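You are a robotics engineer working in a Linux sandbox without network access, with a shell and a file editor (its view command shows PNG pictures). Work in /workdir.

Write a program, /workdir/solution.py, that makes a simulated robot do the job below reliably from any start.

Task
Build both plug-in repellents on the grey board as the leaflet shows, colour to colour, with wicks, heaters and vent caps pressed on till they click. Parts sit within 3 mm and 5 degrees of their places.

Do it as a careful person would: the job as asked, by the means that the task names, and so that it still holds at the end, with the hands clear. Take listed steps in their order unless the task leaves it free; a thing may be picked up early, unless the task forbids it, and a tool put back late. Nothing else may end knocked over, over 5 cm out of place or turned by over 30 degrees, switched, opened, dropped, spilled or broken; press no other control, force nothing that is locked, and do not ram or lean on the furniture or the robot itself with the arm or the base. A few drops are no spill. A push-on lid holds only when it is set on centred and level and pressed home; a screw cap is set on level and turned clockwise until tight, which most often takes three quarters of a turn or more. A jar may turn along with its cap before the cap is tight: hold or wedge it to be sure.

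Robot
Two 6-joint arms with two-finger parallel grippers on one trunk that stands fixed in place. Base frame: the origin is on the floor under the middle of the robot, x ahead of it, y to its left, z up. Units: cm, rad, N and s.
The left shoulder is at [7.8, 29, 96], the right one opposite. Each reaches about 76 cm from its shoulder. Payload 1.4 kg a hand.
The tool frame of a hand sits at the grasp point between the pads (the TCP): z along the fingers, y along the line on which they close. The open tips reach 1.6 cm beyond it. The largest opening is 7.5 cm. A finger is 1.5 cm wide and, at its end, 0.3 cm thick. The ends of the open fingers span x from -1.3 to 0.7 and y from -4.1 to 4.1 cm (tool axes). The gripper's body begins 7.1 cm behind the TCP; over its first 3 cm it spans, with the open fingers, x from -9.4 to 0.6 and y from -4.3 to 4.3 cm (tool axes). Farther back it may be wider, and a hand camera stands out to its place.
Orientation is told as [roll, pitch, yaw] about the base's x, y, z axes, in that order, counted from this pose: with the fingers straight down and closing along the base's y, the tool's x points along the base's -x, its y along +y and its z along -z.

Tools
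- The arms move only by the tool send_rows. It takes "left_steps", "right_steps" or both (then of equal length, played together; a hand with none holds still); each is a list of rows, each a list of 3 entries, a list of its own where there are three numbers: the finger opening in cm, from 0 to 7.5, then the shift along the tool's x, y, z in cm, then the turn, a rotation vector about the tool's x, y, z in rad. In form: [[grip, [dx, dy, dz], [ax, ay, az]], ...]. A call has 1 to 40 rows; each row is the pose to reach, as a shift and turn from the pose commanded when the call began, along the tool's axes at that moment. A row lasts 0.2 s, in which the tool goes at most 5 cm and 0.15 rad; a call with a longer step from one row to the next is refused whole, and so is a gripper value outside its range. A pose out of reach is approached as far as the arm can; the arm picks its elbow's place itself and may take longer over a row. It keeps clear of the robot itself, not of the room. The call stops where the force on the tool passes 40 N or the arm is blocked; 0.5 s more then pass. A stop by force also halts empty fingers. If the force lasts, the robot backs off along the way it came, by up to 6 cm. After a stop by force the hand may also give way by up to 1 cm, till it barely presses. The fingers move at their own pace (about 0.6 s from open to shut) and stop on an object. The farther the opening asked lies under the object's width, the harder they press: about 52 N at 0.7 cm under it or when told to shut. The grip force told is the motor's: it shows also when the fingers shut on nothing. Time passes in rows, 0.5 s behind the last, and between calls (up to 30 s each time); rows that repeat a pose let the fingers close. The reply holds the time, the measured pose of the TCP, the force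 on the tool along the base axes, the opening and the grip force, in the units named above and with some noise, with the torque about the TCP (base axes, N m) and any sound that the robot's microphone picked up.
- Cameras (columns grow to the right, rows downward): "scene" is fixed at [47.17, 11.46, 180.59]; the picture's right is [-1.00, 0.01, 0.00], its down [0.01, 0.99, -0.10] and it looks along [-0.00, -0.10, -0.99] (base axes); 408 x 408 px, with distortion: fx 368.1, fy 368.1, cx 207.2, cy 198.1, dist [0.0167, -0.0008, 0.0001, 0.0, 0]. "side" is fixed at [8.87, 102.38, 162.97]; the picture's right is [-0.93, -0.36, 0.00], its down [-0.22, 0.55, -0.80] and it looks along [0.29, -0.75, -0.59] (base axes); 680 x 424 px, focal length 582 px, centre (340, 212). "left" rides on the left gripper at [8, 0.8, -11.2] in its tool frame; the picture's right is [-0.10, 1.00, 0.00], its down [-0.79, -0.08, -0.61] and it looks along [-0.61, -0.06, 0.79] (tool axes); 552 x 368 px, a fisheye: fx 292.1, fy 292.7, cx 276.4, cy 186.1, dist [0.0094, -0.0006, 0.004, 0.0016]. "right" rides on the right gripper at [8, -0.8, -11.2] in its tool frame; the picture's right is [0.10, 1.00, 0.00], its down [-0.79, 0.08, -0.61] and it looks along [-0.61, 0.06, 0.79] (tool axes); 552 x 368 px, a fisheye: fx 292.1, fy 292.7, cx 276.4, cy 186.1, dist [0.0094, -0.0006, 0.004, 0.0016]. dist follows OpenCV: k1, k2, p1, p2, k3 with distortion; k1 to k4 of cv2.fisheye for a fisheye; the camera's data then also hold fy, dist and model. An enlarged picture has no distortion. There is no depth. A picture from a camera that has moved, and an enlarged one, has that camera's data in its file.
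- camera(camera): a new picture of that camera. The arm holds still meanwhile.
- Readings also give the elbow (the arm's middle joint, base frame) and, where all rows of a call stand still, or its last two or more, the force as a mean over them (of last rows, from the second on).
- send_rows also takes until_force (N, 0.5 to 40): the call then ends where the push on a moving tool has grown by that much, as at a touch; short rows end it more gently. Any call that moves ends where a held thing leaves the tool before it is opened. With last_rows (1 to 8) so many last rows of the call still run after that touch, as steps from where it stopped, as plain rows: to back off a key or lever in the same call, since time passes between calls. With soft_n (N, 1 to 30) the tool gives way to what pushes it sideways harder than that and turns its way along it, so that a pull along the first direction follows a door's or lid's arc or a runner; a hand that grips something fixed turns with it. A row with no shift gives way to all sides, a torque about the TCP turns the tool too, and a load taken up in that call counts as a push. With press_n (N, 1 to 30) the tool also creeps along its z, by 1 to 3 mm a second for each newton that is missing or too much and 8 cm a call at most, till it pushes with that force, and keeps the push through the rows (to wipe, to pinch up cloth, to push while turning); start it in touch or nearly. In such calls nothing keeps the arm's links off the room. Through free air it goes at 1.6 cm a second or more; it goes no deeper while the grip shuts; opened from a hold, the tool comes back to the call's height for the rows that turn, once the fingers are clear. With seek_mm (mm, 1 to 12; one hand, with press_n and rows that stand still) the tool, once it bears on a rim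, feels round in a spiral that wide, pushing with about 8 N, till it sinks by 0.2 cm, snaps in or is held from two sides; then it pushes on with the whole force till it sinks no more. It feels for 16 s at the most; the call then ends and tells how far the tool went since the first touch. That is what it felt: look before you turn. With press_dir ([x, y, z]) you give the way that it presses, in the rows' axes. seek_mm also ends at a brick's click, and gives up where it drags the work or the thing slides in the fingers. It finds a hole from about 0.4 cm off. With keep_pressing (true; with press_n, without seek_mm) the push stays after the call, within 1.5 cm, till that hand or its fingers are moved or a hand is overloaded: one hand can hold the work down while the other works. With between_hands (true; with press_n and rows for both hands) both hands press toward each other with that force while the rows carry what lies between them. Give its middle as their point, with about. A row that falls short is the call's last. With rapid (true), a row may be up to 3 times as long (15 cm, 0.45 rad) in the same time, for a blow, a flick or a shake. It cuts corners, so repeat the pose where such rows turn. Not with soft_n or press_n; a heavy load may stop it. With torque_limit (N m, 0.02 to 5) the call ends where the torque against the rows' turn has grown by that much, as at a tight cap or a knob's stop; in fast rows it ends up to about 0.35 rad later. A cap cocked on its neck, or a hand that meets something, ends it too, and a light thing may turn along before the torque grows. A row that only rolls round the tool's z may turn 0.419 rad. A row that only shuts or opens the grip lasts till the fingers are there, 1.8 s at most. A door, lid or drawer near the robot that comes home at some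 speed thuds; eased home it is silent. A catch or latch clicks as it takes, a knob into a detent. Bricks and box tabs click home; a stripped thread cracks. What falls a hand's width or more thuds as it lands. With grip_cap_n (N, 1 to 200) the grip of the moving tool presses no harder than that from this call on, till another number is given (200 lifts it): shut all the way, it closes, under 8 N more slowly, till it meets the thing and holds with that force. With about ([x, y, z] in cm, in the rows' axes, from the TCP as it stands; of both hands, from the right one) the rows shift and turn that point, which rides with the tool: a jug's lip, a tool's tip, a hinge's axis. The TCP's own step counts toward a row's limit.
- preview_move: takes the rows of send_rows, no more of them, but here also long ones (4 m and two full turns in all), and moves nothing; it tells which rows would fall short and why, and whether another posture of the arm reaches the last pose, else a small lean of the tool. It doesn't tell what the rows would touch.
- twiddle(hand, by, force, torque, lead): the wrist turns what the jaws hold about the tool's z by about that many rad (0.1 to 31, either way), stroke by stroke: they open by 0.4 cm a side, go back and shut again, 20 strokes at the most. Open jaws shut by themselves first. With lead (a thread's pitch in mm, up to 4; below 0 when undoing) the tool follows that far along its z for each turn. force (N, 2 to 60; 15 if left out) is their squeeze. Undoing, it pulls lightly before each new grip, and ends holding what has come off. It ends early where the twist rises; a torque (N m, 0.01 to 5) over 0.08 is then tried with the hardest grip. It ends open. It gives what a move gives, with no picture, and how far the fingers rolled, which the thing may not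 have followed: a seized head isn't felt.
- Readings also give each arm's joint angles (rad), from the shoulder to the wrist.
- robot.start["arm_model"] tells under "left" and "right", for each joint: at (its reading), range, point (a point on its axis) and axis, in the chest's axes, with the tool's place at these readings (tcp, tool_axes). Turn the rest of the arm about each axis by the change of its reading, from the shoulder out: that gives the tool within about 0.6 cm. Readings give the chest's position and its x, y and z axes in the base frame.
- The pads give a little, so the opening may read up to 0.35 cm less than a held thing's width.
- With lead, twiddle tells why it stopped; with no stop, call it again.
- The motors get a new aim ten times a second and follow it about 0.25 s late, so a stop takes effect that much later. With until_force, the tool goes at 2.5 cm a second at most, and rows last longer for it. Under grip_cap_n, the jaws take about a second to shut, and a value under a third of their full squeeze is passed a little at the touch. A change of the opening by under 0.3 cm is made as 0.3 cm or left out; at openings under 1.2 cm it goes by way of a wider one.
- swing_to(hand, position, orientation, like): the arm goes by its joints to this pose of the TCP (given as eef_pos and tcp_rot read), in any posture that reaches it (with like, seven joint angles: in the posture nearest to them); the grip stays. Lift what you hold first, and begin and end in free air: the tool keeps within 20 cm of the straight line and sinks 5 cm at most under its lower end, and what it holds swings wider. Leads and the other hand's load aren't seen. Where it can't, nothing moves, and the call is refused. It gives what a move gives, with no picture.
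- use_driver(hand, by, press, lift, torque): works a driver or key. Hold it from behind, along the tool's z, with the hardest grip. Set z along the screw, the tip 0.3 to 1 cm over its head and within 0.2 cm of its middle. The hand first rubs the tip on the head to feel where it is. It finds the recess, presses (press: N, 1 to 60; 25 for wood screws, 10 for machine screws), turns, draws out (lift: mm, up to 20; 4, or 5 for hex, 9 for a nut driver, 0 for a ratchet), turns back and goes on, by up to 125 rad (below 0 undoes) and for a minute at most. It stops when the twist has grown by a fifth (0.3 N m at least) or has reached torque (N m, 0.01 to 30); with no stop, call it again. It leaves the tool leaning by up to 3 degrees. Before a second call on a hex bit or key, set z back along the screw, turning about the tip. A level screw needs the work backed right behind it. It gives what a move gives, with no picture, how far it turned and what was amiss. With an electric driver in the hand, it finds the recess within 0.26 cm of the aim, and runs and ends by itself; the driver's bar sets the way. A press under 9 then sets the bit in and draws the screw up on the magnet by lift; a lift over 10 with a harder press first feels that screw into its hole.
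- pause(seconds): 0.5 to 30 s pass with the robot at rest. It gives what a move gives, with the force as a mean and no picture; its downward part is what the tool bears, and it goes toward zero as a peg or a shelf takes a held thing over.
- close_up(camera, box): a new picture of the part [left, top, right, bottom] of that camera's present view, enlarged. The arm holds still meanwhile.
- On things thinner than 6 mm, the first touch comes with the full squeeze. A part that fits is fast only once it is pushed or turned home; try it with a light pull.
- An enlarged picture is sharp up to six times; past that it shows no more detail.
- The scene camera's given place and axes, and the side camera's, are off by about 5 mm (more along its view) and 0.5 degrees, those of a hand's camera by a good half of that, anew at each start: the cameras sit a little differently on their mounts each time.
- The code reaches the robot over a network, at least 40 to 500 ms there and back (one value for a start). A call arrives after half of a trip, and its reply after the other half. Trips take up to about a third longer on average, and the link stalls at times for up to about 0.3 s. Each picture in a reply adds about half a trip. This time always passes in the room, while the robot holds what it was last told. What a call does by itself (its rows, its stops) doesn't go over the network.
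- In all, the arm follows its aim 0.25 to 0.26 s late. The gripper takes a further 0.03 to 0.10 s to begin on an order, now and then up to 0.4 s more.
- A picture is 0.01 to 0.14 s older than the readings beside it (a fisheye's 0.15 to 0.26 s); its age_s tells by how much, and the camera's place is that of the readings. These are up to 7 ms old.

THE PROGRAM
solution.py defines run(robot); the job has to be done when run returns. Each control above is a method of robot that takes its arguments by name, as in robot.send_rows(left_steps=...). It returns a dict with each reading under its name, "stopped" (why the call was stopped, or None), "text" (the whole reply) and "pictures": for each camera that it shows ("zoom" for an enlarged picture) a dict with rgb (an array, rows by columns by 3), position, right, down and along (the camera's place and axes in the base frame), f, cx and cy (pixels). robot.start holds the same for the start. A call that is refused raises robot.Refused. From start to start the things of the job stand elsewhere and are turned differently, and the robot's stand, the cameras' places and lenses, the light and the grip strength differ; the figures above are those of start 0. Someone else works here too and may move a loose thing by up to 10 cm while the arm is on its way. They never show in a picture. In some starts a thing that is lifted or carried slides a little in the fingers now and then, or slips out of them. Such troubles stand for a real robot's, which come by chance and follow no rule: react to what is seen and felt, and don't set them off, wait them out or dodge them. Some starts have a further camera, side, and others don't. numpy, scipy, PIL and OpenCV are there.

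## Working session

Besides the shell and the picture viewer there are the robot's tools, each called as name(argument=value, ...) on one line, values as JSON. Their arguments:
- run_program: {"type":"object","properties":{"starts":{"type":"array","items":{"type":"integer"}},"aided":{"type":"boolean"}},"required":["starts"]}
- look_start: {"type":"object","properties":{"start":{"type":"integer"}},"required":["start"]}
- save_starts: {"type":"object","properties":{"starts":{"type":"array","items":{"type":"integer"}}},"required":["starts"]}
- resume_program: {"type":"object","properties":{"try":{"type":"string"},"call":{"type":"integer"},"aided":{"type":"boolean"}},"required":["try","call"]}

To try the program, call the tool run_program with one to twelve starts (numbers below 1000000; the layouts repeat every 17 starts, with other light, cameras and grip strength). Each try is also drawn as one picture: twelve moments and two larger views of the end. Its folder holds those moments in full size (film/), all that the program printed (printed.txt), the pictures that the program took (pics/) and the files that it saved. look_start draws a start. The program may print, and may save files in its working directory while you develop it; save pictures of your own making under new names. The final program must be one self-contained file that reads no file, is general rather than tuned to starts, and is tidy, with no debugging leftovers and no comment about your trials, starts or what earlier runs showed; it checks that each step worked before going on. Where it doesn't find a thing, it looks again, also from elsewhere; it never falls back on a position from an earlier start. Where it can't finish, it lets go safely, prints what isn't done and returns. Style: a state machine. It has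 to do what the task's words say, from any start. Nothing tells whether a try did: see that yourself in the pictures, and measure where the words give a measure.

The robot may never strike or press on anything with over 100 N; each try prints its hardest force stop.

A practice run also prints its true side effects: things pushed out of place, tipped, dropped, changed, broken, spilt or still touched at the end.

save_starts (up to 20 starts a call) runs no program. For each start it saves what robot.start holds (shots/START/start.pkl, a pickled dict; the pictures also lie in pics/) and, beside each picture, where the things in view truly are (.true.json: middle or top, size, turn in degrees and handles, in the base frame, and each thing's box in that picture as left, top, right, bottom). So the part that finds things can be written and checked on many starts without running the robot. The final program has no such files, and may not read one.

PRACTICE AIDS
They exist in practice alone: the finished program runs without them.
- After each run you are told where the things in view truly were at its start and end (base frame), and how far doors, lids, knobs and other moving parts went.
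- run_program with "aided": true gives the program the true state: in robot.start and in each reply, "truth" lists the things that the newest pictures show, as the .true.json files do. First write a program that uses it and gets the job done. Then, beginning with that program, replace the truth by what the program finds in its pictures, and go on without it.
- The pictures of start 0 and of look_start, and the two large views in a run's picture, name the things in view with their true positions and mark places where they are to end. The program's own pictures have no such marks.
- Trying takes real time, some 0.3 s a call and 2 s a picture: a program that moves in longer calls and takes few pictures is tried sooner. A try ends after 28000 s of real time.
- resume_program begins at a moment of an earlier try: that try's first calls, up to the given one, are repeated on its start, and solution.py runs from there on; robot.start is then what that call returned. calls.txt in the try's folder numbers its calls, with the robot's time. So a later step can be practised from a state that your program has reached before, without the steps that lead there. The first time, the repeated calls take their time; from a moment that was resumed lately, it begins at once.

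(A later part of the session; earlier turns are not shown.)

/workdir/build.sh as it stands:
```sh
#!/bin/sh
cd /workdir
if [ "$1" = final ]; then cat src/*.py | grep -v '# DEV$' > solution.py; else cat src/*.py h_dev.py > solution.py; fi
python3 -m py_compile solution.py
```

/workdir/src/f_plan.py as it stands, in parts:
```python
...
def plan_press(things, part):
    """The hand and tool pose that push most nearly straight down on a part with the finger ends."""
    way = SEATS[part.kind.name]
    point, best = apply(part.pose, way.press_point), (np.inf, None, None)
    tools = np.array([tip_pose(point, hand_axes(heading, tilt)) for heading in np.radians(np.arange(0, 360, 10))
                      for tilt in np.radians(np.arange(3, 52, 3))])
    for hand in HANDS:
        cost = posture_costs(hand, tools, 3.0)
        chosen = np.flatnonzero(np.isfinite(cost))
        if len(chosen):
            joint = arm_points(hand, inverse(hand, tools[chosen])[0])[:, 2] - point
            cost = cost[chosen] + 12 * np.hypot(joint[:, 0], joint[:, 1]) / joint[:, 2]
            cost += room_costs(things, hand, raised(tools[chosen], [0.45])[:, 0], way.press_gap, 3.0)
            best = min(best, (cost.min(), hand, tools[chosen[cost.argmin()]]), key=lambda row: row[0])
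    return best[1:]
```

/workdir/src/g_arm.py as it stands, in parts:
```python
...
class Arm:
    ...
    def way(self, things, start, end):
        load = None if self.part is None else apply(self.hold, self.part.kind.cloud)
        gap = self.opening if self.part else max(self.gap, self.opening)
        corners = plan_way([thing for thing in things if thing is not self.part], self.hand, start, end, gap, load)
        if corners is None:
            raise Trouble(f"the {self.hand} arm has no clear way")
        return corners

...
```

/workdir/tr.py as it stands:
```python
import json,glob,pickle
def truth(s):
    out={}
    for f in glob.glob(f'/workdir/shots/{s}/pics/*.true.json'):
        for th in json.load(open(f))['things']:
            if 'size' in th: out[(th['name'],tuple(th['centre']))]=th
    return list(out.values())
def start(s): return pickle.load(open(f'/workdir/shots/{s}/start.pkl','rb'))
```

```bash
cd /workdir && cat src/e_find.py src/g_arm.py src/h_room.py
```

```text
# ---------------------------------------------------------------- finding things by their colours

# Per paint, against the table's colour: log red/green, log blue/green, their spread, and the range of log brightness.
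HUES = {"table": (0.0, 0.0, 0.045, -0.9, 0.5), "white": (0.15, 0.055, 0.055, -0.3, 1.0),
        "plate": (0.08, 0.12, 0.045, -1.3, -0.15), "grey": (0.08, 0.12, 0.06, -1.5, -0.05),
        "black": (0.05, 0.03, 0.15, -4.0, -0.75), "orange": (0.62, -0.47, 0.075, -1.8, 0.3),
        "blue": (-0.27, 0.41, 0.08, -1.8, 0.1), "amber": (0.3, -0.4, 0.06, -1.2, 0.3),
        "wood": (0.33, -0.25, 0.05, -1.1, 0.3), "ink": (0.15, 0.05, 0.4, -4.0, -0.45)}
WORK_AREA = np.array([[17.0, -48.0], [88.0, 64.0]])


def grid(xs, ys):
    return np.stack(np.meshgrid(xs, ys), -1)


def on_table(points):
    return np.concatenate([points, np.full_like(points[..., :1], TABLE_Z, float)], -1)


def is_spinless(kind, frame):
    return kind.turned and abs(frame[2, 2]) > 0.9


def turned_about(frame, point, angle):
    """The pose turned about the vertical through a point of its own."""
    return nudged(frame, np.r_[0, 0, 0, 0, 0, angle], apply(frame, point))


class Paints:
    """How well (0..1) each pixel of a view fits each paint. The green of the table sets the white balance."""

    def __init__(self, view, table=None):
        self.view, self.maps = view, {}
        logs = np.log(view.smooth(0.5) + 8.0)
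        tone = np.stack([logs[..., 0] - logs[..., 1], logs[..., 2] - logs[..., 1], logs.mean(-1)], -1)
        if table is None:
            some = tone[::3, ::3].reshape(-1, 3)
            some, table = some[(some[:, 2] > 3.9) & (some[:, 0] < -0.11)], np.array([-0.21, -0.07, 4.7])
            for width in (0.09, 0.06, 0.04, 0.04):
                near = np.linalg.norm((some - table)[:, :2], axis=1) < width
                table = np.median(some[near], axis=0) if near.sum() > 50 else table
        self.table = table
        tone, neutral = np.float32(tone - table), np.float32(HUES["white"][:2])
        for name, (red, blue, spread, dark, light) in HUES.items():
            wanted, hue = np.float32([red, blue]) - neutral, tone[..., :2] - neutral
            if np.linalg.norm(wanted) > 0.25:
                wanted = np.clip(hue @ wanted / (wanted @ wanted), 0.75, 1.6)[..., None] * wanted
            beyond = np.maximum(np.maximum(dark - tone[..., 2], tone[..., 2] - light), 0)
            misfit = ((hue - wanted) ** 2).sum(-1) / (1.5 * spread) ** 2 + (beyond / 0.2) ** 2
            self.maps[name] = 1 / (1 + misfit ** 2)

    def bare(self, spots, radius):
        """Whether the table shows, and nothing else, within radius of each spot."""
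        offsets = grid(*[np.linspace(-radius, radius, 9)] * 2).reshape(-1, 2)
        pixels = self.view.project(on_table(spots[:, None] + offsets[np.linalg.norm(offsets, axis=1) <= radius]))
        return ((sample(self.maps["table"], pixels) > 0.3) & self.view.inside(pixels)).mean(1) > 0.96

    def patch(self, kind, frame, reach, known):
        """The paints on a grid of pixels about a pose. Known things count as table, and hide what they stand over."""
        view, middle = self.view, apply(frame, kind.middle)
        scale = view.f / max(apply(inv(view.camera), middle)[2], 5.0)
        cell = max(kind.radius / 16, 1 / scale)
        edge = int(reach / cell) + 1
        count = int(kind.radius / cell) + 4 + edge
        pixels = view.project(middle) + cell * scale * grid(*[np.arange(-count, count + 1)] * 2)
        near = [thing.body for thing in known if np.linalg.norm(view.project(thing.middle) - pixels[count, count])
                < 1.5 * scale * (count * cell + thing.kind.radius)]
        depth = view.cast(near, pixels.reshape(-1, 2))[0].reshape(pixels.shape[:2])
        floor = max(min(frame[2, 3], middle[2] - 1.2), TABLE_Z)
        hidden = (view.camera[2, 3] + depth * view.rays(pixels)[..., 2] > floor + 0.4) | ~view.inside(pixels, 0)
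        spread = cell * scale / 4 * np.array([[1, 1], [1, -1], [-1, 1], [-1, -1]])
        maps = {PAINT[name]: np.float32(np.where(hidden, 0.1, sum(sample(image, pixels + d) for d in spread) / 4))
                for name, image in self.maps.items()}
        maps[PAINT["table"]][np.isfinite(depth)] = 0.8
        return pixels, maps, edge

    def match(self, kind, frames, reach, known=()):
        """The best score (0..1) and pose for a thing within reach (cm) of any of these poses, which share a place."""
        view, best, kernel = self.view, (0.0, frames[0]), np.ones((3, 3), np.uint8)
        pixels, maps, edge = self.patch(kind, frames[0], reach, known)
        inner = pixels[edge:-edge, edge:-edge]
        for frame in frames:
            depth, paint, _ = view.cast([(kind.shape, frame)], inner.reshape(-1, 2))
            paint, body = paint.reshape(inner.shape[:2]), np.uint8(np.isfinite(depth)).reshape(inner.shape[:2])
            ring = cv2.dilate(body, kernel, iterations=3) - cv2.dilate(body, kernel)
            masks = {index: np.float32(ring if index == PAINT["table"] else paint == index)
                     for index in set(paint.ravel()) & set(maps)}
            weights = {index: mask.sum() ** 0.5 for index, mask in masks.items() if mask.any()}
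            if len(weights) < 2:
                continue
            logs = sum(weight * np.log(0.03 + cv2.matchTemplate(maps[index], masks[index], cv2.TM_CCORR) / weight ** 2)
                       for index, weight in weights.items())
            row, column = np.unravel_index(logs.argmax(), logs.shape)
            score = math.exp(logs[row, column] / sum(weights.values()))
            if score > best[0]:
                middle = apply(frame, kind.middle)
                moved = view.project(middle) + pixels[row, column] - pixels[edge, edge]
                best = score, shifted(frame, view.on_level(moved, middle[2]) - middle)
            if best[0] < 0.12:
                break
        return best

    def polish(self, kind, frame, reach, known=()):
        """The best match near a pose, which may also turn about the vertical."""
        for step in (0.1, 0.1, 0.035):
            turns = [0] if is_spinless(kind, frame) else [0, -step, step]
            score, frame = self.match(kind, [turned_about(frame, kind.middle, a) for a in turns], reach, known)
        return score, frame

    def search(self, kind, rests, known):
        """Likely poses for a thing of this kind anywhere on the table, as (score, pose), the best first."""
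        view, cell, found, picked = self.view, max(5.0, 0.6 * kind.radius), [], []
        span = 2 * int(kind.radius * view.f / (view.camera[2, 3] - TABLE_Z) / 1.5) + 1
        seeds = np.ones(view.size[::-1], bool)
        for name in ("table", *kind.paints):
            seeds &= cv2.dilate(cv2.blur(self.maps[name], (2, 2)), np.ones((span, span), np.uint8)) > 0.55
        pixels = np.argwhere(seeds & (self.maps[kind.paints[0]] > 0.6))[:, ::-1].astype(float)
        pixels = pixels[::len(pixels) // 6000 + 1]
        pixels = pixels[~np.isfinite(view.cast([thing.body for thing in known], pixels)[0])]
        spots = view.on_level(pixels, TABLE_Z + apply(rests[0], kind.middle)[2])[:, :2]
        spots = spots[((spots > WORK_AREA[0]) & (spots < WORK_AREA[1])).all(1)]
        for spot in cell * np.unique(np.round(spots / cell), axis=0):
            for rest in rests:
                base = shifted(rest, [*(spot - apply(rest, kind.middle)[:2]), TABLE_Z])
                angles = [0] if is_spinless(kind, rest) else range(-165, -14, 15) if kind is LEAFLET else range(0, 360, 15)
                frames = [turned_about(base, kind.middle, math.radians(angle)) for angle in angles]
                found.append(self.match(kind, frames, 0.75 * cell, known))
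        for score, frame in sorted(found, key=lambda row: -row[0])[:10]:
            if all(np.linalg.norm(apply(frame, kind.middle) - apply(other, kind.middle)) > 0.6 * kind.radius
                   for _, other in picked):
                picked.append(self.polish(kind, frame, 0.15 * kind.radius + 0.5, known))
        return [(score, frame) for score, frame in sorted(picked, key=lambda row: -row[0])
                if all(thing.distance(apply(frame, kind.cloud)).min() > -1.2 for thing in known)]


# ---------------------------------------------------------------- one arm with its camera

PARK_RADIUS, PARK_HEIGHT, PARK_TILT = 21.0, 110.0, 0.5


class Trouble(Exception):
    """A step did not work out; the job looks at the table anew."""


def square_box(pixels, size, least):
    """The smallest square about the pixels that lies in a picture of this size."""
    low, high = np.clip(pixels.min(0), 0, size), np.clip(pixels.max(0), 0, size)
    side = min(max(*(high - low), least), *size)
    corner = np.clip((low + high - side) / 2, 0, size - side)
    return [int(value) for value in (*corner, *(corner + side))]


def around(point, radius):
    return point + radius * np.r_[np.eye(3), -np.eye(3)]


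class Arm:
    """Moves in the frame of the room's model. What the camera sees tells how far the readings are off that."""

    def __init__(self, robot, hand):
        self.robot, self.hand, self.lens = robot, hand, robot.start["pictures"][hand]
        self.reply, self.read = robot.start, tool_pose(robot.start, hand)
        self.given_mount = self.mount = inv(self.read) @ View(self.lens).camera
        self.shift, self.twist = np.zeros(3), np.eye(3)
        self.gap, self.parked, self.calibrated = 7.5, False, False
        self.part = self.hold = None

    @property
    def tool(self):
        return pose(self.read[:3, 3] + self.shift, self.twist @ self.read[:3, :3])

    @property
    def opening(self):
        return self.reply[self.hand + "_finger_gap"]

    @property
    def force(self):
        return np.array(self.reply.get(self.hand + "_mean force", self.reply[self.hand + "_wrist_force"]))

    def as_read(self, tool):
        return pose(tool[:3, 3] - self.shift, self.twist.T @ tool[:3, :3])

    def believe(self, tool):
        self.shift, self.twist = tool[:3, 3] - self.read[:3, 3], tool[:3, :3] @ self.read[:3, :3].T

    def send(self, tools, **options):
        """One call through these tool poses. Gives why it stopped early, if it did."""
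        steps = [inv(self.read) @ self.as_read(tool) for tool in tools]
        rows = [[float(self.gap), step[:3, 3].tolist(), turn_of(step).tolist()] for step in steps]
        self.reply = self.robot.send_rows(**{self.hand + "_steps": rows}, **options)
        self.read = tool_pose(self.reply, self.hand)
        return self.reply["stopped"]

    def follow(self, corners):
        tools = way_through(self.hand, corners)
        for chunk in np.array_split(tools, len(tools) // 38 + 1):
            if self.send([*chunk, chunk[-1]]):
                raise Trouble(f"the {self.hand} arm was stopped on its way: {self.reply['stopped']}")

    def line(self, tool, pace=1.5, **options):
        """A straight move at pace cm a row."""
        start = self.tool
        shift, rotation = tool[:3, 3] - start[:3, 3], turn_of(tool @ inv(start))
        count = int(max(np.linalg.norm(shift) / pace, np.linalg.norm(rotation) / 0.07)) + 1
        return self.send([pose(start[:3, 3] + part * shift, turn(part * rotation) @ start[:3, :3])
                          for part in [*np.arange(1, count + 1) / count, 1]][-40:], **options)

    def settle(self, tool, tolerance, tries=3):
        """Moves till the readings agree with the pose."""
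        for _ in range(tries):
            if np.linalg.norm(tool[:3, 3] - self.tool[:3, 3]) < tolerance and angle_between(tool, self.tool) < 0.015:
                break
            self.line(tool)

    def set_gap(self, gap, **options):
        self.gap = min(gap, 7.5)
        self.send([self.tool] * 2, **options)

    def travel(self, things, tool):
        """Goes to a pose by a clear way. The way out of the parking place runs high, over what isn't surveyed."""
        start, lead = self.tool, []
        if self.parked:
            lead = [polar(self.hand, start)]
            start = from_polar(self.hand, [polar(self.hand, tool)[0], PARK_RADIUS, PARK_HEIGHT, 0, PARK_TILT, 0])[0]
        corners = self.way(things, start, tool)
        self.parked = False
        self.follow(lead + corners)

    def park(self, things):
        if not self.parked:
            rows = [[bearing, PARK_RADIUS, PARK_HEIGHT, 0, PARK_TILT, 0]
                    for bearing in (polar(self.hand, self.tool)[0], -SIGN[self.hand] * np.pi / 2)]
            self.follow(self.way(things, self.tool, from_polar(self.hand, rows[0])[0]) + [rows[1]])
            self.parked = True

    def way(self, things, start, end):
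        load = None if self.part is None else apply(self.hold, self.part.kind.cloud)
        gap = self.opening if self.part else max(self.gap, self.opening)
        corners = plan_way([thing for thing in things if thing is not self.part], self.hand, start, end, gap, load)
        if corners is None:
            raise Trouble(f"the {self.hand} arm has no clear way")
        return corners

    def look(self, points):
        """An enlarged picture of the hand's camera that takes in these points."""
        local = apply(inv(self.tool @ self.mount), points)
        angle = np.arctan2(np.hypot(local[:, 0], local[:, 1]), local[:, 2])
        pixels = unit(local[:, :2]) * angle[:, None] * self.lens["f"] + [self.lens["cx"], self.lens["cy"]]
        box = square_box(pixels, np.array(np.shape(self.lens["rgb"])[1::-1]), 100)
        picture = self.robot.close_up(camera=self.hand, box=box)["pictures"]["zoom"]
        self.read = View(picture).camera @ inv(self.given_mount)
        return View(picture, self.tool @ self.mount)

    @property
    def fingers(self):
        return fingers_shape(round(self.opening, 2)), self.tool

    def calibrate(self):
        """Finds where the camera truly sits, from the open fingers in its picture."""
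        shape, tool = self.fingers
        view = self.look(apply(tool, [(x, y * (self.opening / 2 + 1.5), z) for y in (-1, 1) for x, z in ((1, 3), (-2, -2))]))
        tool = self.tool
        start = slide(view, shape, tool, (), 0.8, 0.08)[1]
        share, seen = refine(view, shape, start, (), tool, (0.3, 0.006))
        if share > 0.55:
            self.mount, self.calibrated = inv(seen) @ view.camera, True


def angle_between(one, other):
    return np.linalg.norm(turn_of(one @ inv(other)))


# ---------------------------------------------------------------- what stands where

FLAT = (1.0, 1.0, 0.01, 0.001, 0.001, 0.1)
LEAST_SCORE = {"board": 0.45, "leaflet": 0.45, "block": 0.5, "heater": 0.45, "cap": 0.5, "bottle": 0.42, "wick": 0.6}
STOCK = [(BOARD, 1), (LEAFLET, 1), (BLOCK, 2), *[(kind, 1) for kind in (*HEATER.values(), *CAP.values())],
         (BOTTLE, 2), (WICK, 2)]


class Room:
    """The model of the table, kept by the fixed cameras."""

    def __init__(self, robot):
        self.robot, self.things, self.spots = robot, [Thing(ROBOT, np.eye(4))], []
        self.cameras = [name for name in ("scene", "side") if name in robot.start["pictures"]]

    def all(self, kind):
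        return [thing for thing in self.things if thing.kind is kind]

    def bodies(self, *left_out):
        return [thing.body for thing in self.things if thing not in left_out]

    def overview(self, camera):
        picture = dict(self.robot.camera(camera=camera)["pictures"][camera])
        if np.any(picture.get("dist", 0)):
            matrix = np.array([[picture["f"], 0, picture["cx"]], [0, picture["f"], picture["cy"]], [0, 0, 1.0]])
            picture["rgb"] = cv2.undistort(np.ascontiguousarray(picture["rgb"]), matrix, np.array(picture["dist"], float))
        return Paints(View(picture))

    def confirm(self, camera, paints, kind, frame, known):
        """Looks closely at a likely pose. Gives the true pose, or None if no such thing is there."""
        if kind is not LEAFLET:
            pixels = paints.view.project(around(apply(frame, kind.middle), kind.radius + 3.5))
            box = square_box(pixels, paints.view.size, 60)
            paints = Paints(View(self.robot.close_up(camera=camera, box=box)["pictures"]["zoom"]), paints.table)
        starts = [frame] + ([turned_about(frame, kind.middle, np.pi)] if kind.turned and abs(frame[2, 2]) < 0.5 else [])
        score, frame = max((paints.polish(kind, start, 2.5, known) for start in starts), key=lambda row: row[0])
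        grain = max(kind.radius / 14, 0.3)
        share, frame = refine(paints.view, kind.shape, frame, [thing.body for thing in known], None,
                              np.multiply(FLAT, [grain, grain, 1, 1, 1, 1]), grain * np.array([1.5, 1, 0.6, 0.4]))
        return frame if score > LEAST_SCORE[kind.name] and share > 0.25 else None

    def find(self, camera, paints, kind, count):
        """Searches the overview till count things of the kind are known."""
        if len(self.all(kind)) >= count:
            return
        rests = [kind.rests[:1], kind.rests[1:]]
        for group in [None] * (kind.name == "heater") + [group for group in rests if group]:
            if group is None:
                found = sorted((paints.polish(kind, block.pose @ spin(Z * angle) @ HEATER_ON_BLOCK, 2, self.things)
                                for block in self.all(BLOCK) for angle in (0, np.pi)), key=lambda row: -row[0])
            else:
                found = paints.search(kind, group, self.things)
            for score, frame in found[:count + 2]:
                vacant = all(thing.distance(apply(frame, kind.cloud)).min() > -1.2 for thing in self.all(kind))
                if score > 0.8 * LEAST_SCORE[kind.name] and vacant:
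                    frame = self.confirm(camera, paints, kind, frame, self.things)
                    self.things += [Thing(kind, frame)] if frame is not None else []
                if len(self.all(kind)) >= count:
                    return

    def check(self, camera, paints, thing):
        """Follows a known thing that may have shifted a little, and forgets it if it is gone."""
        others = [other for other in self.things if other is not thing and not rests_on(other, thing)]
        score, frame = paints.polish(thing.kind, thing.pose, 2.5, others)
        if score < 0.8 * LEAST_SCORE[thing.kind.name]:
            frame = None
        elif np.linalg.norm(apply(frame, thing.kind.middle) - thing.middle) > 0.7 or thing.moved:
            frame = self.confirm(camera, paints, thing.kind, frame, others)
        else:
            frame = thing.pose
        if frame is None:
            self.things.remove(thing)
        thing.pose, thing.moved = frame, False

    def survey(self, fixed):
        """Brings the model up to date. The fixed things, which are held or built in, are taken as they are."""
        for camera in self.cameras:
            paints = self.overview(camera)
            if camera == self.cameras[0]:
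                for thing in [thing for thing in self.things if thing.kind.name in SEATS and thing not in fixed]:
                    self.check(camera, paints, thing)
                spots = grid(*[np.arange(low, high, 2.5) for low, high in WORK_AREA.T]).reshape(-1, 2)
                self.spots = spots[paints.bare(spots, 5.5)]
            for kind, count in STOCK:
                self.find(camera, paints, kind, count)
            if not self.missing():
                break

    def missing(self):
        return [kind for kind, count in STOCK if len(self.all(kind)) < count]

    def free_spots(self, part):
        """Some places, well apart, to set the part down on: roomy, in easy reach and not far from it."""
        if not len(self.spots):
            return []
        points = on_table(self.spots)
        room = np.min([thing.distance(points + Z * height) for thing in self.things if thing is not part
                       for height in (0.5, 6.0)], axis=0)
        reach = np.min([np.linalg.norm(self.spots - base[:2], axis=1) for base in BASE.values()], axis=0)
        worth = np.minimum(room, 13) - 0.25 * np.abs(reach - 42) - 0.08 * np.linalg.norm(points - part.middle, axis=1)
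        spots = []
        for index in np.argsort(-worth):
            if room[index] > part.kind.radius + 1.5 and all(np.linalg.norm(self.spots[index] - spot) > 6 for spot in spots):
                spots.append(self.spots[index])
        return spots[:10]


def rests_on(upper, lower):
    return upper.middle[2] > lower.middle[2] + 1 and np.linalg.norm((upper.middle - lower.middle)[:2]) < 3
```

```bash
cd /workdir && cat src/i_job.py h_dev.py dv.py lay.py p1.py
```

```text
# ---------------------------------------------------------------- the job

STEPS = {"bottle": {colour: BOTTLE for colour in SIDES}, "wick": {colour: WICK for colour in SIDES},
         "heater": HEATER, "cap": CAP}
CARRY_GRIP, FIRM_GRIP = 30, 200


def fit(view, kind, frame, others, reach):
    """Finds a thing within reach (cm) of its expected pose in a close view. Gives the share that fits, and the pose."""
    middle, best = apply(frame, kind.middle), (0.0, frame)
    ray, grain = middle - view.camera[:3, 3], 0.15 + 0.03 * kind.radius
    for farther, yaw in ((0, 0), (0.07, 0), (-0.07, 0), (0, 0.09), (0, -0.09)):
        start = turned_about(shifted(frame, farther * ray), kind.middle, yaw)
        start = slide(view, kind.shape, start, others, reach, grain)[1]
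        result = refine(view, kind.shape, start, others, None, (1.0, 0.06), grain * np.array([2, 1.4, 1, 0.6, 0.3, 0.15]))
        best = max(best, result, key=lambda row: row[0])
        if best[0] > 0.62:
            break
    return best


def aligned(kind, frame, goal):
    """The goal pose; for a turned part, spun about its axis to lie nearest to frame."""
    if not kind.turned:
        return goal
    relative = inv(goal) @ frame
    return goal @ spin(Z * math.atan2(relative[1, 0] - relative[0, 1], relative[0, 0] + relative[1, 1]))


class Job:
    """The state machine. Each state is a method that gives the next state."""

    def __init__(self, robot):
        self.room, self.arms = Room(robot), {hand: Arm(robot, hand) for hand in HANDS}
        self.built, self.arm, self.part, self.place, self.move = {}, None, None, None, None
        self.clicked = False

    def run(self):
        state, troubles = self.survey, 0
        while state and troubles < 3:
            try:
                note("state", state.__name__)  # DEV
                state = state()
            except Trouble as trouble:
                print("Looking again:", trouble)
                state, troubles = self.recover, troubles + 1

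    @property
    def board(self):
        return self.room.all(BOARD)[0]

    def seat(self, name, colour):
        return self.board.pose @ pose((SIDES[colour], RING_Y, SEATS[name].height))

    def take_arm(self, hand):
        for arm in self.arms.values():
            if arm.hand != hand:
                arm.park(self.room.things)
        self.arm = self.arms[hand]

    # ------------------------------------------------------------ seeing with the hand's camera

    def others(self, *left_out):
        arm = self.arm
        if arm.part:
            arm.part.pose = arm.tool @ arm.hold
        return [arm.fingers] + [thing.body for thing in self.room.things
                                if thing not in left_out and np.linalg.norm(thing.middle - arm.tool[:3, 3]) < 32]

    def sight(self, thing, reach, also=()):
        """Corrects the arm's place by a thing that it sees. Gives the view, which also takes in the points also."""
        arm = self.arm
        view = arm.look(np.vstack([apply(thing.pose, thing.kind.cloud), around(thing.middle, thing.kind.radius * 0.6 + reach), *also]))
        share, seen = fit(view, thing.kind, thing.pose, self.others(thing), reach)
        keep(view, [(thing.kind.shape, seen)], self.others(thing), thing.kind.name)  # DEV
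        note("sight", thing.kind.name, round(share, 2), apply(seen, thing.kind.middle) - thing.middle, np.degrees(turn_of(seen @ inv(thing.pose))))  # DEV
        if share < 0.4:
            raise Trouble(f"the {thing.kind.name} is not where it was")
        if thing is not self.board:
            thing.pose = turned_about(thing.pose, thing.kind.middle, turn_of(seen @ inv(thing.pose))[2])
        arm.believe(thing.pose @ inv(seen) @ arm.tool)
        view.camera = arm.tool @ arm.mount
        return view

    def sight_held(self, view):
        arm = self.arm
        others = self.others(arm.part)
        share, seen = fit(view, arm.part.kind, arm.part.pose, others, 1.0)
        keep(view, [(arm.part.kind.shape, seen)], others, "held")  # DEV
        note("held", round(share, 2), apply(inv(arm.tool) @ seen, arm.part.kind.middle) - apply(arm.hold, arm.part.kind.middle), np.degrees(turn_of(inv(arm.tool) @ seen @ inv(arm.hold))), "y", (inv(arm.tool) @ seen)[1, 2:])  # DEV
        if share > 0.35:
            arm.hold = inv(arm.tool) @ seen

    def held_points(self):
        return apply(self.arm.tool @ self.arm.hold, self.arm.part.kind.cloud)

    # ------------------------------------------------------------ states

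    def survey(self):
        for arm in self.arms.values():
            arm.park(self.room.things)
        self.room.survey([*self.built.values(), *[arm.part for arm in self.arms.values()]])
        if self.room.missing():
            raise Trouble("not in sight: " + ", ".join(kind.name for kind in self.room.missing()))
        return self.choose

    def choose(self):
        """Takes the next step of the leaflet, with the part and seat that suit each other best."""
        for name, kinds in STEPS.items():
            colours = [colour for colour in SIDES if (name, colour) not in self.built]
            if colours:
                break
        else:
            return self.finish
        options = []
        for colour in colours:
            for part in self.room.all(kinds[colour]):
                if part not in self.built.values():
                    move = plan_move(self.room.things, part, self.seat(name, colour), self.room.free_spots(part))
                    options.append((move.cost if move else 1e3, move, part, colour))

        def total(option):
            rest = [cost for cost, _, part, colour in options if part is not option[2] and colour != option[3]]
            busy = self.arm and option[1] and option[1].hand == self.arm.hand
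            return 1.01 * option[0] + min(rest, default=0) - (0.5 if busy else 0)

        _, self.move, self.part, colour = min(options, key=total)
        self.place = name, colour
        note("choose", self.place, self.part.middle, [round(row[0], 1) for row in options])  # DEV
        if self.move is None:
            raise Trouble(f"the {name} can't be gripped")
        return self.fetch

    def fetch(self):
        part, move = self.part, self.move
        self.take_arm(move.hand)
        arm, grip_in_part = self.arm, inv(part.pose) @ move.start @ move.grip
        arm.gap = min(move.width + SPARE_GAP, 7.5)
        arm.travel(self.room.things, shifted(part.pose @ grip_in_part, Z * HOVER))
        if not arm.calibrated:
            arm.calibrate()
            note("mount", arm.calibrated, (arm.mount - arm.given_mount)[:3, 3])  # DEV
        for reach in (3.5, 1.0, 1.0):
            self.sight(part, reach)
            above = shifted(part.pose @ grip_in_part, Z * (HOVER if reach > 2 else HOVER - 1.5))
            near = np.linalg.norm((above - arm.tool)[:2, 3]) < 0.7 and angle_between(above, arm.tool) < 0.05
            arm.line(above)
            if near:
                break
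        tool = part.pose @ grip_in_part
        arm.line(shifted(tool, Z * 0.8))
        stopped = arm.line(tool, 0.4, until_force=8)
        note("down", stopped, arm.tool[:3, 3] - tool[:3, 3], arm.force)  # DEV
        arm.settle(tool, 0.18, 2)
        arm.set_gap(0.0, grip_cap_n=CARRY_GRIP)
        note("gripped", arm.opening, arm.reply[arm.hand + "_grip_force"], arm.tool[:3, 3] - tool[:3, 3])  # DEV
        part.moved = True
        if not -0.5 < arm.opening - move.width < 0.3:
            arm.set_gap(move.width + SPARE_GAP)
            raise Trouble(f"the fingers missed the {part.kind.name}")
        arm.part, arm.hold = part, inv(arm.tool) @ part.pose
        arm.line(shifted(arm.tool, Z * HOVER), 1.2)
        return self.carry

    def carry(self):
        arm, move = self.arm, self.move
        height = SEATS[self.place[0]].clear if move.seated else HOVER
        arm.travel(self.room.things, shifted(move.goal, Z * height) @ inv(arm.hold))
        note("carried", arm.opening)  # DEV
        if arm.opening < move.width - 0.6:
            arm.part = None
            raise Trouble(f"the {self.place[0]} slipped out")
        return self.insert if move.seated else self.set_down

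    def release(self):
        arm = self.arm
        arm.part.pose, arm.part = arm.tool @ arm.hold, None
        arm.set_gap(self.move.width + SPARE_GAP)

    def set_down(self):
        arm, part = self.arm, self.part
        self.sight_held(arm.look(np.vstack([self.held_points(), around(arm.tool[:3, 3], 3.5)])))
        tool = aligned(part.kind, arm.tool @ arm.hold, self.move.goal) @ inv(arm.hold)
        arm.line(shifted(tool, Z * 2.0))
        stopped = arm.line(shifted(tool, -Z * 2.0), 0.4, until_force=4)
        note("set down", stopped, arm.tool[:3, 3] - tool[:3, 3], arm.force)  # DEV
        arm.believe(shifted(arm.tool, Z * (tool[2, 3] - arm.tool[2, 3])))
        self.release()
        part.pose = shifted(self.move.goal, [*(part.pose - self.move.goal)[:2, 3], 0])
        arm.line(shifted(arm.tool, Z * HOVER))
        return self.choose

    def insert(self):
        arm, part, way, seat = self.arm, self.part, SEATS[self.place[0]], self.seat(*self.place)
        height = way.clear
        for attempt in range(6):
            self.sight_held(self.sight(self.board, 3.0 if attempt == 0 else 0.8, [self.held_points()]))
            goal = aligned(part.kind, arm.tool @ arm.hold, seat)
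            off = inv(goal) @ arm.tool @ arm.hold
            stray = np.linalg.norm((apply(off, part.kind.cloud) - part.kind.cloud)[:, :2], axis=1).max()
            note("align", off[:3, 3], np.degrees(turn_of(off)), round(stray, 2))  # DEV
            if height == way.mouth and stray < 0.15:
                break
            tool = shifted(goal, Z * height) @ inv(arm.hold)
            if height > way.mouth and stray < 1.5:
                arm.settle(tool, 0.3, 1)
                height = way.mouth
                tool = shifted(goal, Z * height) @ inv(arm.hold)
            arm.settle(tool, 0.06, 2)
        home = shifted(arm.tool, -Z * off[2, 3])
        stopped = arm.line(shifted(home, Z * (way.loose or -0.3)), 0.4, until_force=8)
        note("lowered", stopped, arm.tool[:3, 3] - home[:3, 3], arm.force, arm.reply["text"][-150:] if "click" in arm.reply["text"] else "")  # DEV
        self.sight_held(self.sight(self.board, 0.8, [self.held_points()]))  # DEV
        note("at", (inv(seat) @ arm.tool @ arm.hold)[:3, 3])  # DEV
        self.clicked = False
        if self.place[0] in ("heater", "cap"):
            self.push(home)
        self.release()
        part.pose = aligned(part.kind, part.pose, seat)
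        arm.line(shifted(arm.tool, Z * 4.0))
        return self.verify if self.clicked or self.place[0] == "bottle" else self.press

    def push(self, home):
        arm = self.arm
        for force in (10, 18, 25, 30):
            arm.send([arm.tool] * 8, press_n=force, press_dir=(-arm.tool[2, :3]).tolist(), grip_cap_n=FIRM_GRIP, keep_pressing=True)
            self.clicked = "click" in arm.reply["text"]
            note("push", force, arm.tool[:3, 3] - home[:3, 3], np.degrees(turn_of(arm.tool @ inv(home))), arm.force, arm.reply["stopped"], [line for line in arm.reply["text"].split("\n") if not line.startswith(("left_", "right_", "chest", "clock"))])  # DEV
            if self.clicked:
                break

    def press(self):
        part, way = self.part, SEATS[self.place[0]]
        hand, tool = plan_press(self.room.things, part)
        if hand is None:
            raise Trouble(f"the {part.kind.name} can't be pressed home")
        self.take_arm(hand)
        arm = self.arm
        arm.gap = way.press_gap + (2.0 if part.kind is WICK else 0)
        arm.travel(self.room.things, shifted(tool, Z * 4.5))
        for reach, height in ((3.0, 3.0), (0.8, 1.2)):
            view = self.sight(self.board, reach)
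            share, seen = fit(view, part.kind, part.pose, self.others(part), 1.0)
            keep(view, [(part.kind.shape, seen)], self.others(part), "loose")  # DEV
            note("to press", round(share, 2), (inv(part.pose) @ seen)[:3, 3], np.degrees(turn_of(inv(part.pose) @ seen)))  # DEV
            point = apply(seen if share > 0.4 else part.pose, way.press_point)
            tool = tip_pose(point, tool[:3, :3])
            arm.settle(shifted(tool, Z * height), 0.1, 2)
        arm.set_gap(way.press_gap)
        stopped = arm.line(shifted(tool, -Z * 0.5), 0.4, until_force=4)
        note("touch", stopped, arm.tool[:3, 3] - tool[:3, 3], arm.force)  # DEV
        self.push(tool)
        arm.set_gap(way.press_gap + 1.5)
        arm.line(shifted(arm.tool, Z * 4.5))
        return self.verify

    def verify(self):
        part, seat = self.part, self.seat(*self.place)
        view = self.sight(self.board, 1.0)
        share, seen = fit(view, part.kind, part.pose, self.others(part), 1.0)
        keep(view, [(part.kind.shape, seen)], self.others(part), "verify")  # DEV
        off = inv(aligned(part.kind, seen, seat)) @ seen
        note("verify", round(share, 2), off[:3, 3], np.degrees(turn_of(off)))  # DEV
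        self.built[self.place] = part
        return self.choose

    def recover(self):
        for arm in self.arms.values():
            if not arm.parked:
                arm.line(shifted(arm.tool, Z * 3.0))
        return self.survey

    def finish(self):
        for arm in self.arms.values():
            arm.park(self.room.things)
        return None


def run(robot):
    Job(robot).run()


import pickle, time, os
np.set_printoptions(precision=2, suppress=True, linewidth=200)
DEV = dict(n=0, calls=0, clock=0.0, fits=[], job=None, states={})
def note(*a):
    line = f"[{DEV['calls']} {DEV['clock']:.0f}s] " + " ".join(str(x) for x in a)
    open('notes.txt', 'a').write(line + "\n")
def keep(view, bodies, others, tag):
    im = np.ascontiguousarray(view.rgb.clip(0, 255).astype(np.uint8))
    DEV['n'] += 1
    DEV['fits'].append(dict(n=DEV['n'], tag=tag, jpg=cv2.imencode('.png', im)[1], camera=view.camera.copy(), f=view.f, centre=view.centre, frame=bodies[0][1],
        things=[(t.kind.name, t.kind.paints, t.pose.copy()) for t in DEV['job'].room.things[1:]], tool=DEV['job'].arm.tool, gap=DEV['job'].arm.opening, part=DEV['job'].room.things.index(DEV['job'].part)-1 if DEV['job'].part in DEV['job'].room.things else None))
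    for s, T in bodies:
        e = Edges(view, s, T, others)
        if not len(e): continue
        o, f = find_edges(view, e, 3)
        for p, oo, ff in zip(e.pixels, o, f):
            cv2.circle(im, tuple((p * 16).astype(int)), 16, (0, 255, 0) if (abs(oo) < 1.5 and ff > 0.3) else (255, 0, 0), -1, cv2.LINE_AA, 4)
    cv2.imwrite(f"fit{DEV['n']:03d}_{tag}.jpg", im[..., ::-1]); note('  pic', DEV['n'])
class Rec:
    def __init__(s, r): s.r = r; s.start = r.start; s.Refused = r.Refused
    def __getattr__(s, n):
        def f(**k):
            o = getattr(s.r, n)(**k)
            if n not in ('camera', 'close_up'): DEV['calls'] += 1
            DEV['clock'] = o.get('clock', DEV['clock'])
            said = [l for l in o['text'].split('\n') if any(w in l.lower() for w in ('click', 'thud', 'sound', 'heard', 'crack'))]
            if said: note('  SOUND', said, [k for k in o if not k.startswith(('left', 'right', 'chest'))])
            return o
        return f
def run(robot):
    job = DEV['job'] = Job(Rec(robot))
    try: job.run()
    finally: pickle.dump(DEV['fits'], open('fits.pkl', 'wb'))
import sys,pickle,time,glob,os
for f in sorted(glob.glob('/workdir/src/*.py')): exec(compile(open(f).read(),f,'exec'))
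from mont import mont
import tr
np.set_printoptions(precision=3,suppress=True,linewidth=170)
def draw(view,bodies,others=(),k=1,img=None,col=(0,255,0)):
    im=np.ascontiguousarray(view.rgb.clip(0,255).astype(np.uint8)) if img is None else img
    if img is None and k!=1: im=cv2.resize(im,None,fx=k,fy=k,interpolation=cv2.INTER_CUBIC)
    for s,T in bodies:
        e=Edges(view,s,T,others)
        if not len(e): continue
        o,f=find_edges(view,e,3)
        for p,oo,ff in zip(e.pixels,o,f):
            c=col if (abs(oo)<1.5 and ff>0.3) else (255,0,0)
            cv2.circle(im,tuple((((p+0.5)*k-0.5)*16).astype(int)),14,c,-1,cv2.LINE_AA,4)
    return im
def yawp(x,y,z,deg): return pose((x,y,z),turn(Z*np.radians(deg)))
def from_truth(ths):
    out=[]
    for t in ths:
        n=t['name']; x,y,z=t['centre']; P=yawp(x,y,74,t.get('yaw',0)); c='orange' if 'orange' in n else 'blue'
        if n=='repellent board': out.append(Thing(BOARD,P))
        elif n=='parts block': out.append(Thing(BLOCK,P))
        elif n=='refill bottle': out.append(Thing(BOTTLE,P))
        elif n=='wick plug': out.append(Thing(WICK,P@spin(Z*np.pi)@WICK.rests[0]))
        elif 'heater' in n: out.append(Thing(HEATER[c],P@pose((0,-2.2,4.7))))
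        elif 'vent cap' in n: out.append(Thing(CAP[c],P))
        elif n=='leaflet' and y>-40: out.append(Thing(LEAFLET,P@pose((0,-9.65,0))@LEAFLET.rests[0]))
    return out
from dv import *
def make():
    out={}
    for s in range(17):
        k=[0,1,36,3,4,5,6,7,8,9,10,45,12,13,14,15,16][s]
        T=from_truth(tr.truth(k)); T=[t for t in T if t.kind is not BLOCK]
        T+=[Thing(BLOCK,t.pose@inv(HEATER_ON_BLOCK)) for t in T if t.kind.name=='heater']
        if not any(t.kind is LEAFLET for t in T):
            P=Paints(View(tr.start(k)['pictures']['scene'])); T.append(Thing(LEAFLET,P.search(LEAFLET,LEAFLET.rests,[t for t in T if t.kind is BOARD])[0][1]))
        spots=grid(*[np.arange(low, high, 2.5) for low, high in WORK_AREA.T]).reshape(-1,2); ok=np.zeros(len(spots),bool)
        for j in range(s,1100,17):
            if os.path.exists(f'shots/{j}'):
                for c in ('scene','side'):
                    if c in tr.start(j)['pictures']: ok|=Paints(View(tr.start(j)['pictures'][c])).bare(spots,5.5)
        out[s]=([(t.kind.name,t.kind.paints,t.pose) for t in T],spots[ok]); print(s,len(T),ok.sum())
    pickle.dump(out,open('v/layouts.pkl','wb'))
def kind_of(n,p): return dict(board=BOARD,block=BLOCK,leaflet=LEAFLET,bottle=BOTTLE,wick=WICK).get(n) or (HEATER if n=='heater' else CAP)[p[0]]
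def layout(s):
    T,spots=pickle.load(open('v/layouts.pkl','rb'))[s]
    class R: start=tr.start(s)
    room=Room(R); room.things+=[Thing(kind_of(n,p),P) for n,p,P in T]; room.spots=spots
    return room
if __name__=='__main__': make()
from lay import *
import dv
def desc(hand,T):
    p=polar(hand,T); q,m=inverse(hand,T); return f"r{p[1]:.0f} h{np.degrees(p[3]):.0f} t{np.degrees(p[4]):.0f} b{np.degrees(p[5]):.0f} m{m:.2f}"
for s in [int(a) for a in sys.argv[1:]]:
    room=layout(s); board=room.all(BOARD)[0]; print('layout',s)
    for name,kinds in STEPS.items():
        done=[]
        for colour in SIDES:
            seat=board.pose@pose((SIDES[colour],RING_Y,SEATS[name].height))
            parts=[p for p in room.all(kinds[colour]) if p not in done]; part=max(parts,key=lambda p:p.middle[1]*(seat[1,3]-board.pose[1,3])); done.append(part)
            line=f'  {name} {colour[0]}:'
            for k in range(4):
                t0=time.time(); m=plan_move(room.things,part,seat,room.free_spots(part))
                if m is None: line+=f' NONE r{min(np.linalg.norm((part.middle-b)[:2]) for b in BASE.values()):.0f}'; break
                a,b=m.start@m.grip,m.goal@m.grip
                w=plan_way([t for t in room.things if t is not part],m.hand,shifted(a,Z*HOVER),shifted(b,Z*(SEATS[name].clear if m.seated else HOVER)),m.width,apply(inv(m.grip),part.kind.cloud))
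                line+=f' [{m.hand[0]} c{m.cost:.1f} w{m.width} {desc(m.hand,a)} -> {desc(m.hand,b)} way {"NONE" if w is None else len(way_through(m.hand,w))} {time.time()-t0:.1f}s]'
                part.pose=m.goal
                if m.seated: break
            part.pose=seat
            if name!='bottle':
                h,T=plan_press(room.things,part); line+=' press '+(f'{h[0]} {desc(h,T)}' if h else 'NONE')
            print(line,flush=True)
```

View /workdir/start0/pics/000_side.png

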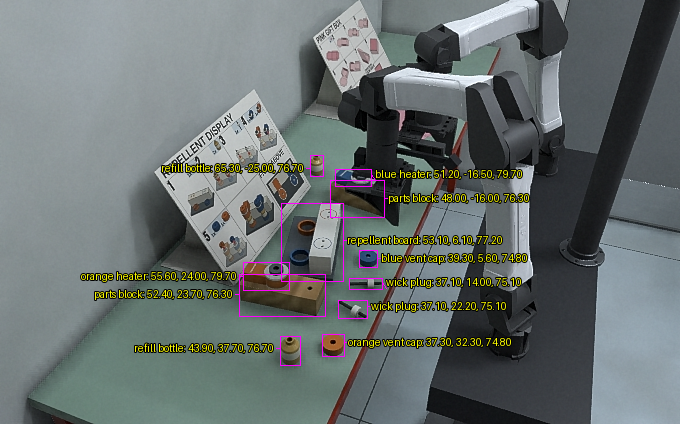

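```bash
cd /workdir && python3 - <<'E'
import re
p='src/f_plan.py'; s=open(p).read()
s=s.replace("[0.45])[:, 0], way.press_gap, 3.0)","[0.45])[:, 0], way.press_gap + 0.6, 3.0)")
open(p,'w').write(s)
E
python3 p1.py 1 2 && ./build.sh
```

```text
layout 1
  bottle o: [l c0.3 w3.6 r44 h4 t19 b0 m1.12 -> r46 h9 t19 b0 m1.02 way 13 0.3s]
  bottle b: [l c0.3 w3.6 r33 h4 t19 b0 m0.80 -> r49 h22 t19 b0 m0.71 way 7 0.3s]
  wick o: [l c2.1 w2.3 r30 h45 t41 b0 m0.49 -> r46 h-120 t-49 b0 m0.20 way 28 0.1s] press l r47 h1 t12 b0 m0.62
  wick b: [r c6.1 w2.3 r49 h33 t11 b-0 m0.43 -> r35 h63 t11 b-0 m1.00 way 8 0.3s] [r c1.4 w2.3 r35 h62 t-26 b-0 m0.51 -> r60 h-4 t64 b0 m0.97 way 16 0.2s] press l r50 h4 t12 b0 m0.33
  heater o: [l c0.7 w3.48 r52 h-4 t22 b-0 m0.63 -> r51 h8 t23 b0 m0.68 way 5 0.1s] press l r51 h0 t15 b0 m0.28
  heater b: [l c1.6 w3.48 r61 h37 t45 b-0 m0.31 -> r53 h20 t45 b0 m1.10 way 6 0.1s] press l r54 h12 t21 b0 m0.28
  cap o: [l c0.4 w4.2 r47 h1 t11 b-0 m0.70 -> r46 h-1 t11 b0 m0.55 way 9 0.2s] press l r47 h1 t12 b0 m0.50
  cap b: [l c0.5 w4.2 r39 h-16 t19 b-0 m1.10 -> r49 h2 t19 b0 m0.60 way 9 0.4s] press l r50 h-46 t15 b-0 m0.30
layout 2
  bottle o: [l c0.3 w3.6 r30 h-18 t19 b0 m0.68 -> r41 h28 t19 b0 m1.11 way 8 0.3s]
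  bottle b: [r c0.4 w3.6 r48 h-16 t19 b0 m0.83 -> r47 h-39 t19 b0 m0.92 way 12 0.3s]
  wick o: [l c1.8 w2.3 r44 h-66 t34 b0 m0.83 -> r41 h-111 t-56 b0 m0.40 way 14 0.2s] press l r41 h-2 t12 b0 m0.83
  wick b: [r c5.0 w2.3 r40 h-12 t4 b-0 m0.83 -> r30 h-43 t4 b-0 m0.95 way 10 0.4s] [r c0.6 w2.3 r31 h-42 t-26 b-0 m0.49 -> r46 h-9 t64 b0 m0.62 way 22 0.3s] press r r47 h1 t12 b-0 m0.59
  heater o: [l c0.4 w3.48 r42 h-0 t7 b0 m0.75 -> r45 h26 t7 b-0 m0.58 way 7 0.1s] press l r45 h-4 t12 b0 m0.66
  heater b: [r c0.7 w3.48 r44 h-26 t15 b-0 m0.87 -> r50 h-36 t15 b-0 m0.38 way 6 0.1s] press r r50 h-46 t15 b0 m0.29
  cap o: [l c0.3 w4.2 r45 h14 t4 b0 m0.53 -> r41 h-2 t4 b0 m0.51 way 9 0.3s] press l r41 h-2 t12 b0 m0.69
  cap b: [r c0.4 w4.2 r39 h21 t11 b-0 m1.05 -> r47 h1 t11 b0 m0.53 way 8 0.5s] press r r47 h1 t12 b-0 m0.48
```

run_program(starts=[1,2])

```text
start 1: the program ran to its end; ended at 538 s after 314 calls; force stops 4, the hardest at 40 N; side effects: none; picture: runs/010_start1/film.png
truly, at the start (base frame, cm): repellent board middle [53.5, 15.6, 77.2], turned -92.0 degrees; refill bottle middle [43.3, 54.4, 76.7], turned 77.0 degrees; refill bottle middle [37.0, 19.3, 76.7], turned -115.0 degrees; wick plug middle [37.8, 29.8, 75.1], turned 42.0 degrees; orange heater middle [55.5, 33.4, 79.7], turned -90.0 degrees; orange vent cap middle [51.2, 43.1, 74.8], turned -133.0 degrees; wick plug middle [54.5, -25.8, 75.1], turned -142.0 degrees; blue heater middle [56.3, -2.5, 79.7], turned -85.0 degrees; blue vent cap middle [38.6, 7.9, 74.8], turned -50.0 degrees; parts block middle [52.3, 33.4, 76.3], turned -90.0 degrees; parts block middle [53.1, -2.8, 76.3], turned -85.0 degrees
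truly, at the end (base frame, cm): repellent board middle [53.5, 15.6, 77.2], turned -92.0 degrees; refill bottle middle [51.5, 10.1, 77.9], turned 73.0 degrees; refill bottle middle [51.9, 21.2, 77.9], turned -113.0 degrees; wick plug middle [46.6, 23.2, 75.4], turned 158.0 degrees; orange heater middle [54.0, 21.1, 81.4], turned -93.0 degrees; orange vent cap middle [51.8, 21.2, 84.3], turned -148.0 degrees; wick plug middle [51.5, 10.1, 79.4], turned -178.0 degrees; blue heater middle [53.6, 10.1, 81.4], turned -92.0 degrees; blue vent cap middle [51.4, 10.2, 84.3], turned -72.0 degrees
truly, parts that move: pink gift box lid flap turns from 90 (shut) to 0 (open) degrees: 0 at the start, 0 to 0 on the way, 0 at the end; pink gift box lid turns from 90 (shut) to 0 (open) degrees: 0 at the start, 0 to 0 on the way, 0 at the end; pink gift box right lid wing turns from 90 (shut) to 0 (open) degrees: 0 at the start, 0 to 0 on the way, 0 at the end; pink gift box left lid wing turns from 90 (shut) to 0 (open) degrees: 0 at the start, 0 to 0 on the way, 0 at the end; pink gift box back wall turns from 90 (shut) to 0 (open) degrees: -0 at the start, -0 to -0 on the way, -0 at the end; pink gift box right back ear turns from 90 (shut) to 0 (open) degrees: 0 at the start, 0 to 0 on the way, 0 at the end; pink gift box left back ear turns from 90 (shut) to 0 (open) degrees: 0 at the start, 0 to 0 on the way, 0 at the end
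Looking again: the bottle is not where it was

start 2: the program ran to its end; ended at 348 s after 228 calls; force stops 1, the hardest at 40 N; side effects: rb heater1 is still touched; picture: runs/010_start2/film.png
truly, at the start (base frame, cm): repellent board middle [44.3, 5.0, 77.2], turned -90.0 degrees; refill bottle middle [33.9, 19.4, 76.7], turned -159.0 degrees; refill bottle middle [54.5, -26.0, 76.7], turned 179.0 degrees; wick plug middle [30.0, -7.5, 75.1], turned -121.0 degrees; orange heater middle [45.5, 28.2, 79.7], turned -93.0 degrees; orange vent cap middle [51.1, 36.1, 74.8], turned -68.0 degrees; wick plug middle [44.9, -24.9, 75.1], turned 175.0 degrees; blue heater middle [46.4, -16.3, 79.7], turned -98.0 degrees; blue vent cap middle [27.2, 3.5, 74.8], turned -151.0 degrees; pink gift box lid flap middle [39.3, -55.2, 74.1], turned to 0.0 degrees (shut 90.0, open 0.0); pink gift box left lid wing middle [29.0, -63.8, 74.1], turned to 0.0 degrees (shut 90.0, open 0.0); pink gift box lid middle [39.3, -64.0, 74.1], turned to 0.0 degrees (shut 90.0, open 0.0); pink gift box left back ear middle [28.0, -73.4, 74.1], turned to 0.0 degrees (shut 90.0, open 0.0); parts block middle [42.3, 28.4, 76.3], turned -93.0 degrees; pink gift box right lid wing middle [49.6, -63.8, 74.1], turned to 0.0 degrees (shut 90.0, open 0.0); pink gift box back wall middle [39.3, -73.3, 74.1], turned to -0.0 degrees (shut 90.0, open 0.0)
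truly, at the end (base frame, cm): repellent board middle [44.2, 3.6, 77.2], turned -64.0 degrees; refill bottle middle [40.0, 7.8, 77.9], turned -133.0 degrees; refill bottle middle [44.8, -2.1, 77.9], turned -151.0 degrees; wick plug middle [34.6, 3.3, 75.2], turned -11.0 degrees; orange heater middle [42.0, 8.7, 81.4], turned -64.0 degrees; orange vent cap middle [51.1, 36.1, 74.8], turned -68.0 degrees; wick plug middle [44.8, -2.2, 79.5], turned -158.0 degrees; blue heater middle [5.0, -50.4, 107.6], turned 180.0 degrees; blue vent cap middle [27.2, 3.4, 74.8], turned -152.0 degrees; pink gift box left lid wing middle [29.0, -63.8, 74.1], turned to 0.0 degrees (shut 90.0, open 0.0)
truly, parts that move: pink gift box lid flap turns from 90 (shut) to 0 (open) degrees: 0 at the start, 0 to 0 on the way, 0 at the end; pink gift box left lid wing turns from 90 (shut) to 0 (open) degrees: 0 at the start, 0 to 0 on the way, 0 at the end; pink gift box lid turns from 90 (shut) to 0 (open) degrees: 0 at the start, 0 to 0 on the way, 0 at the end; pink gift box left back ear turns from 90 (shut) to 0 (open) degrees: 0 at the start, 0 to 0 on the way, 0 at the end; pink gift box right lid wing turns from 90 (shut) to 0 (open) degrees: 0 at the start, 0 to 0 on the way, 0 at the end; pink gift box back wall turns from 90 (shut) to 0 (open) degrees: -0 at the start, -0 to -0 on the way, -0 at the end
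Looking again: the board is not where it was
Looking again: not in sight: heater
Looking again: not in sight: heater
```

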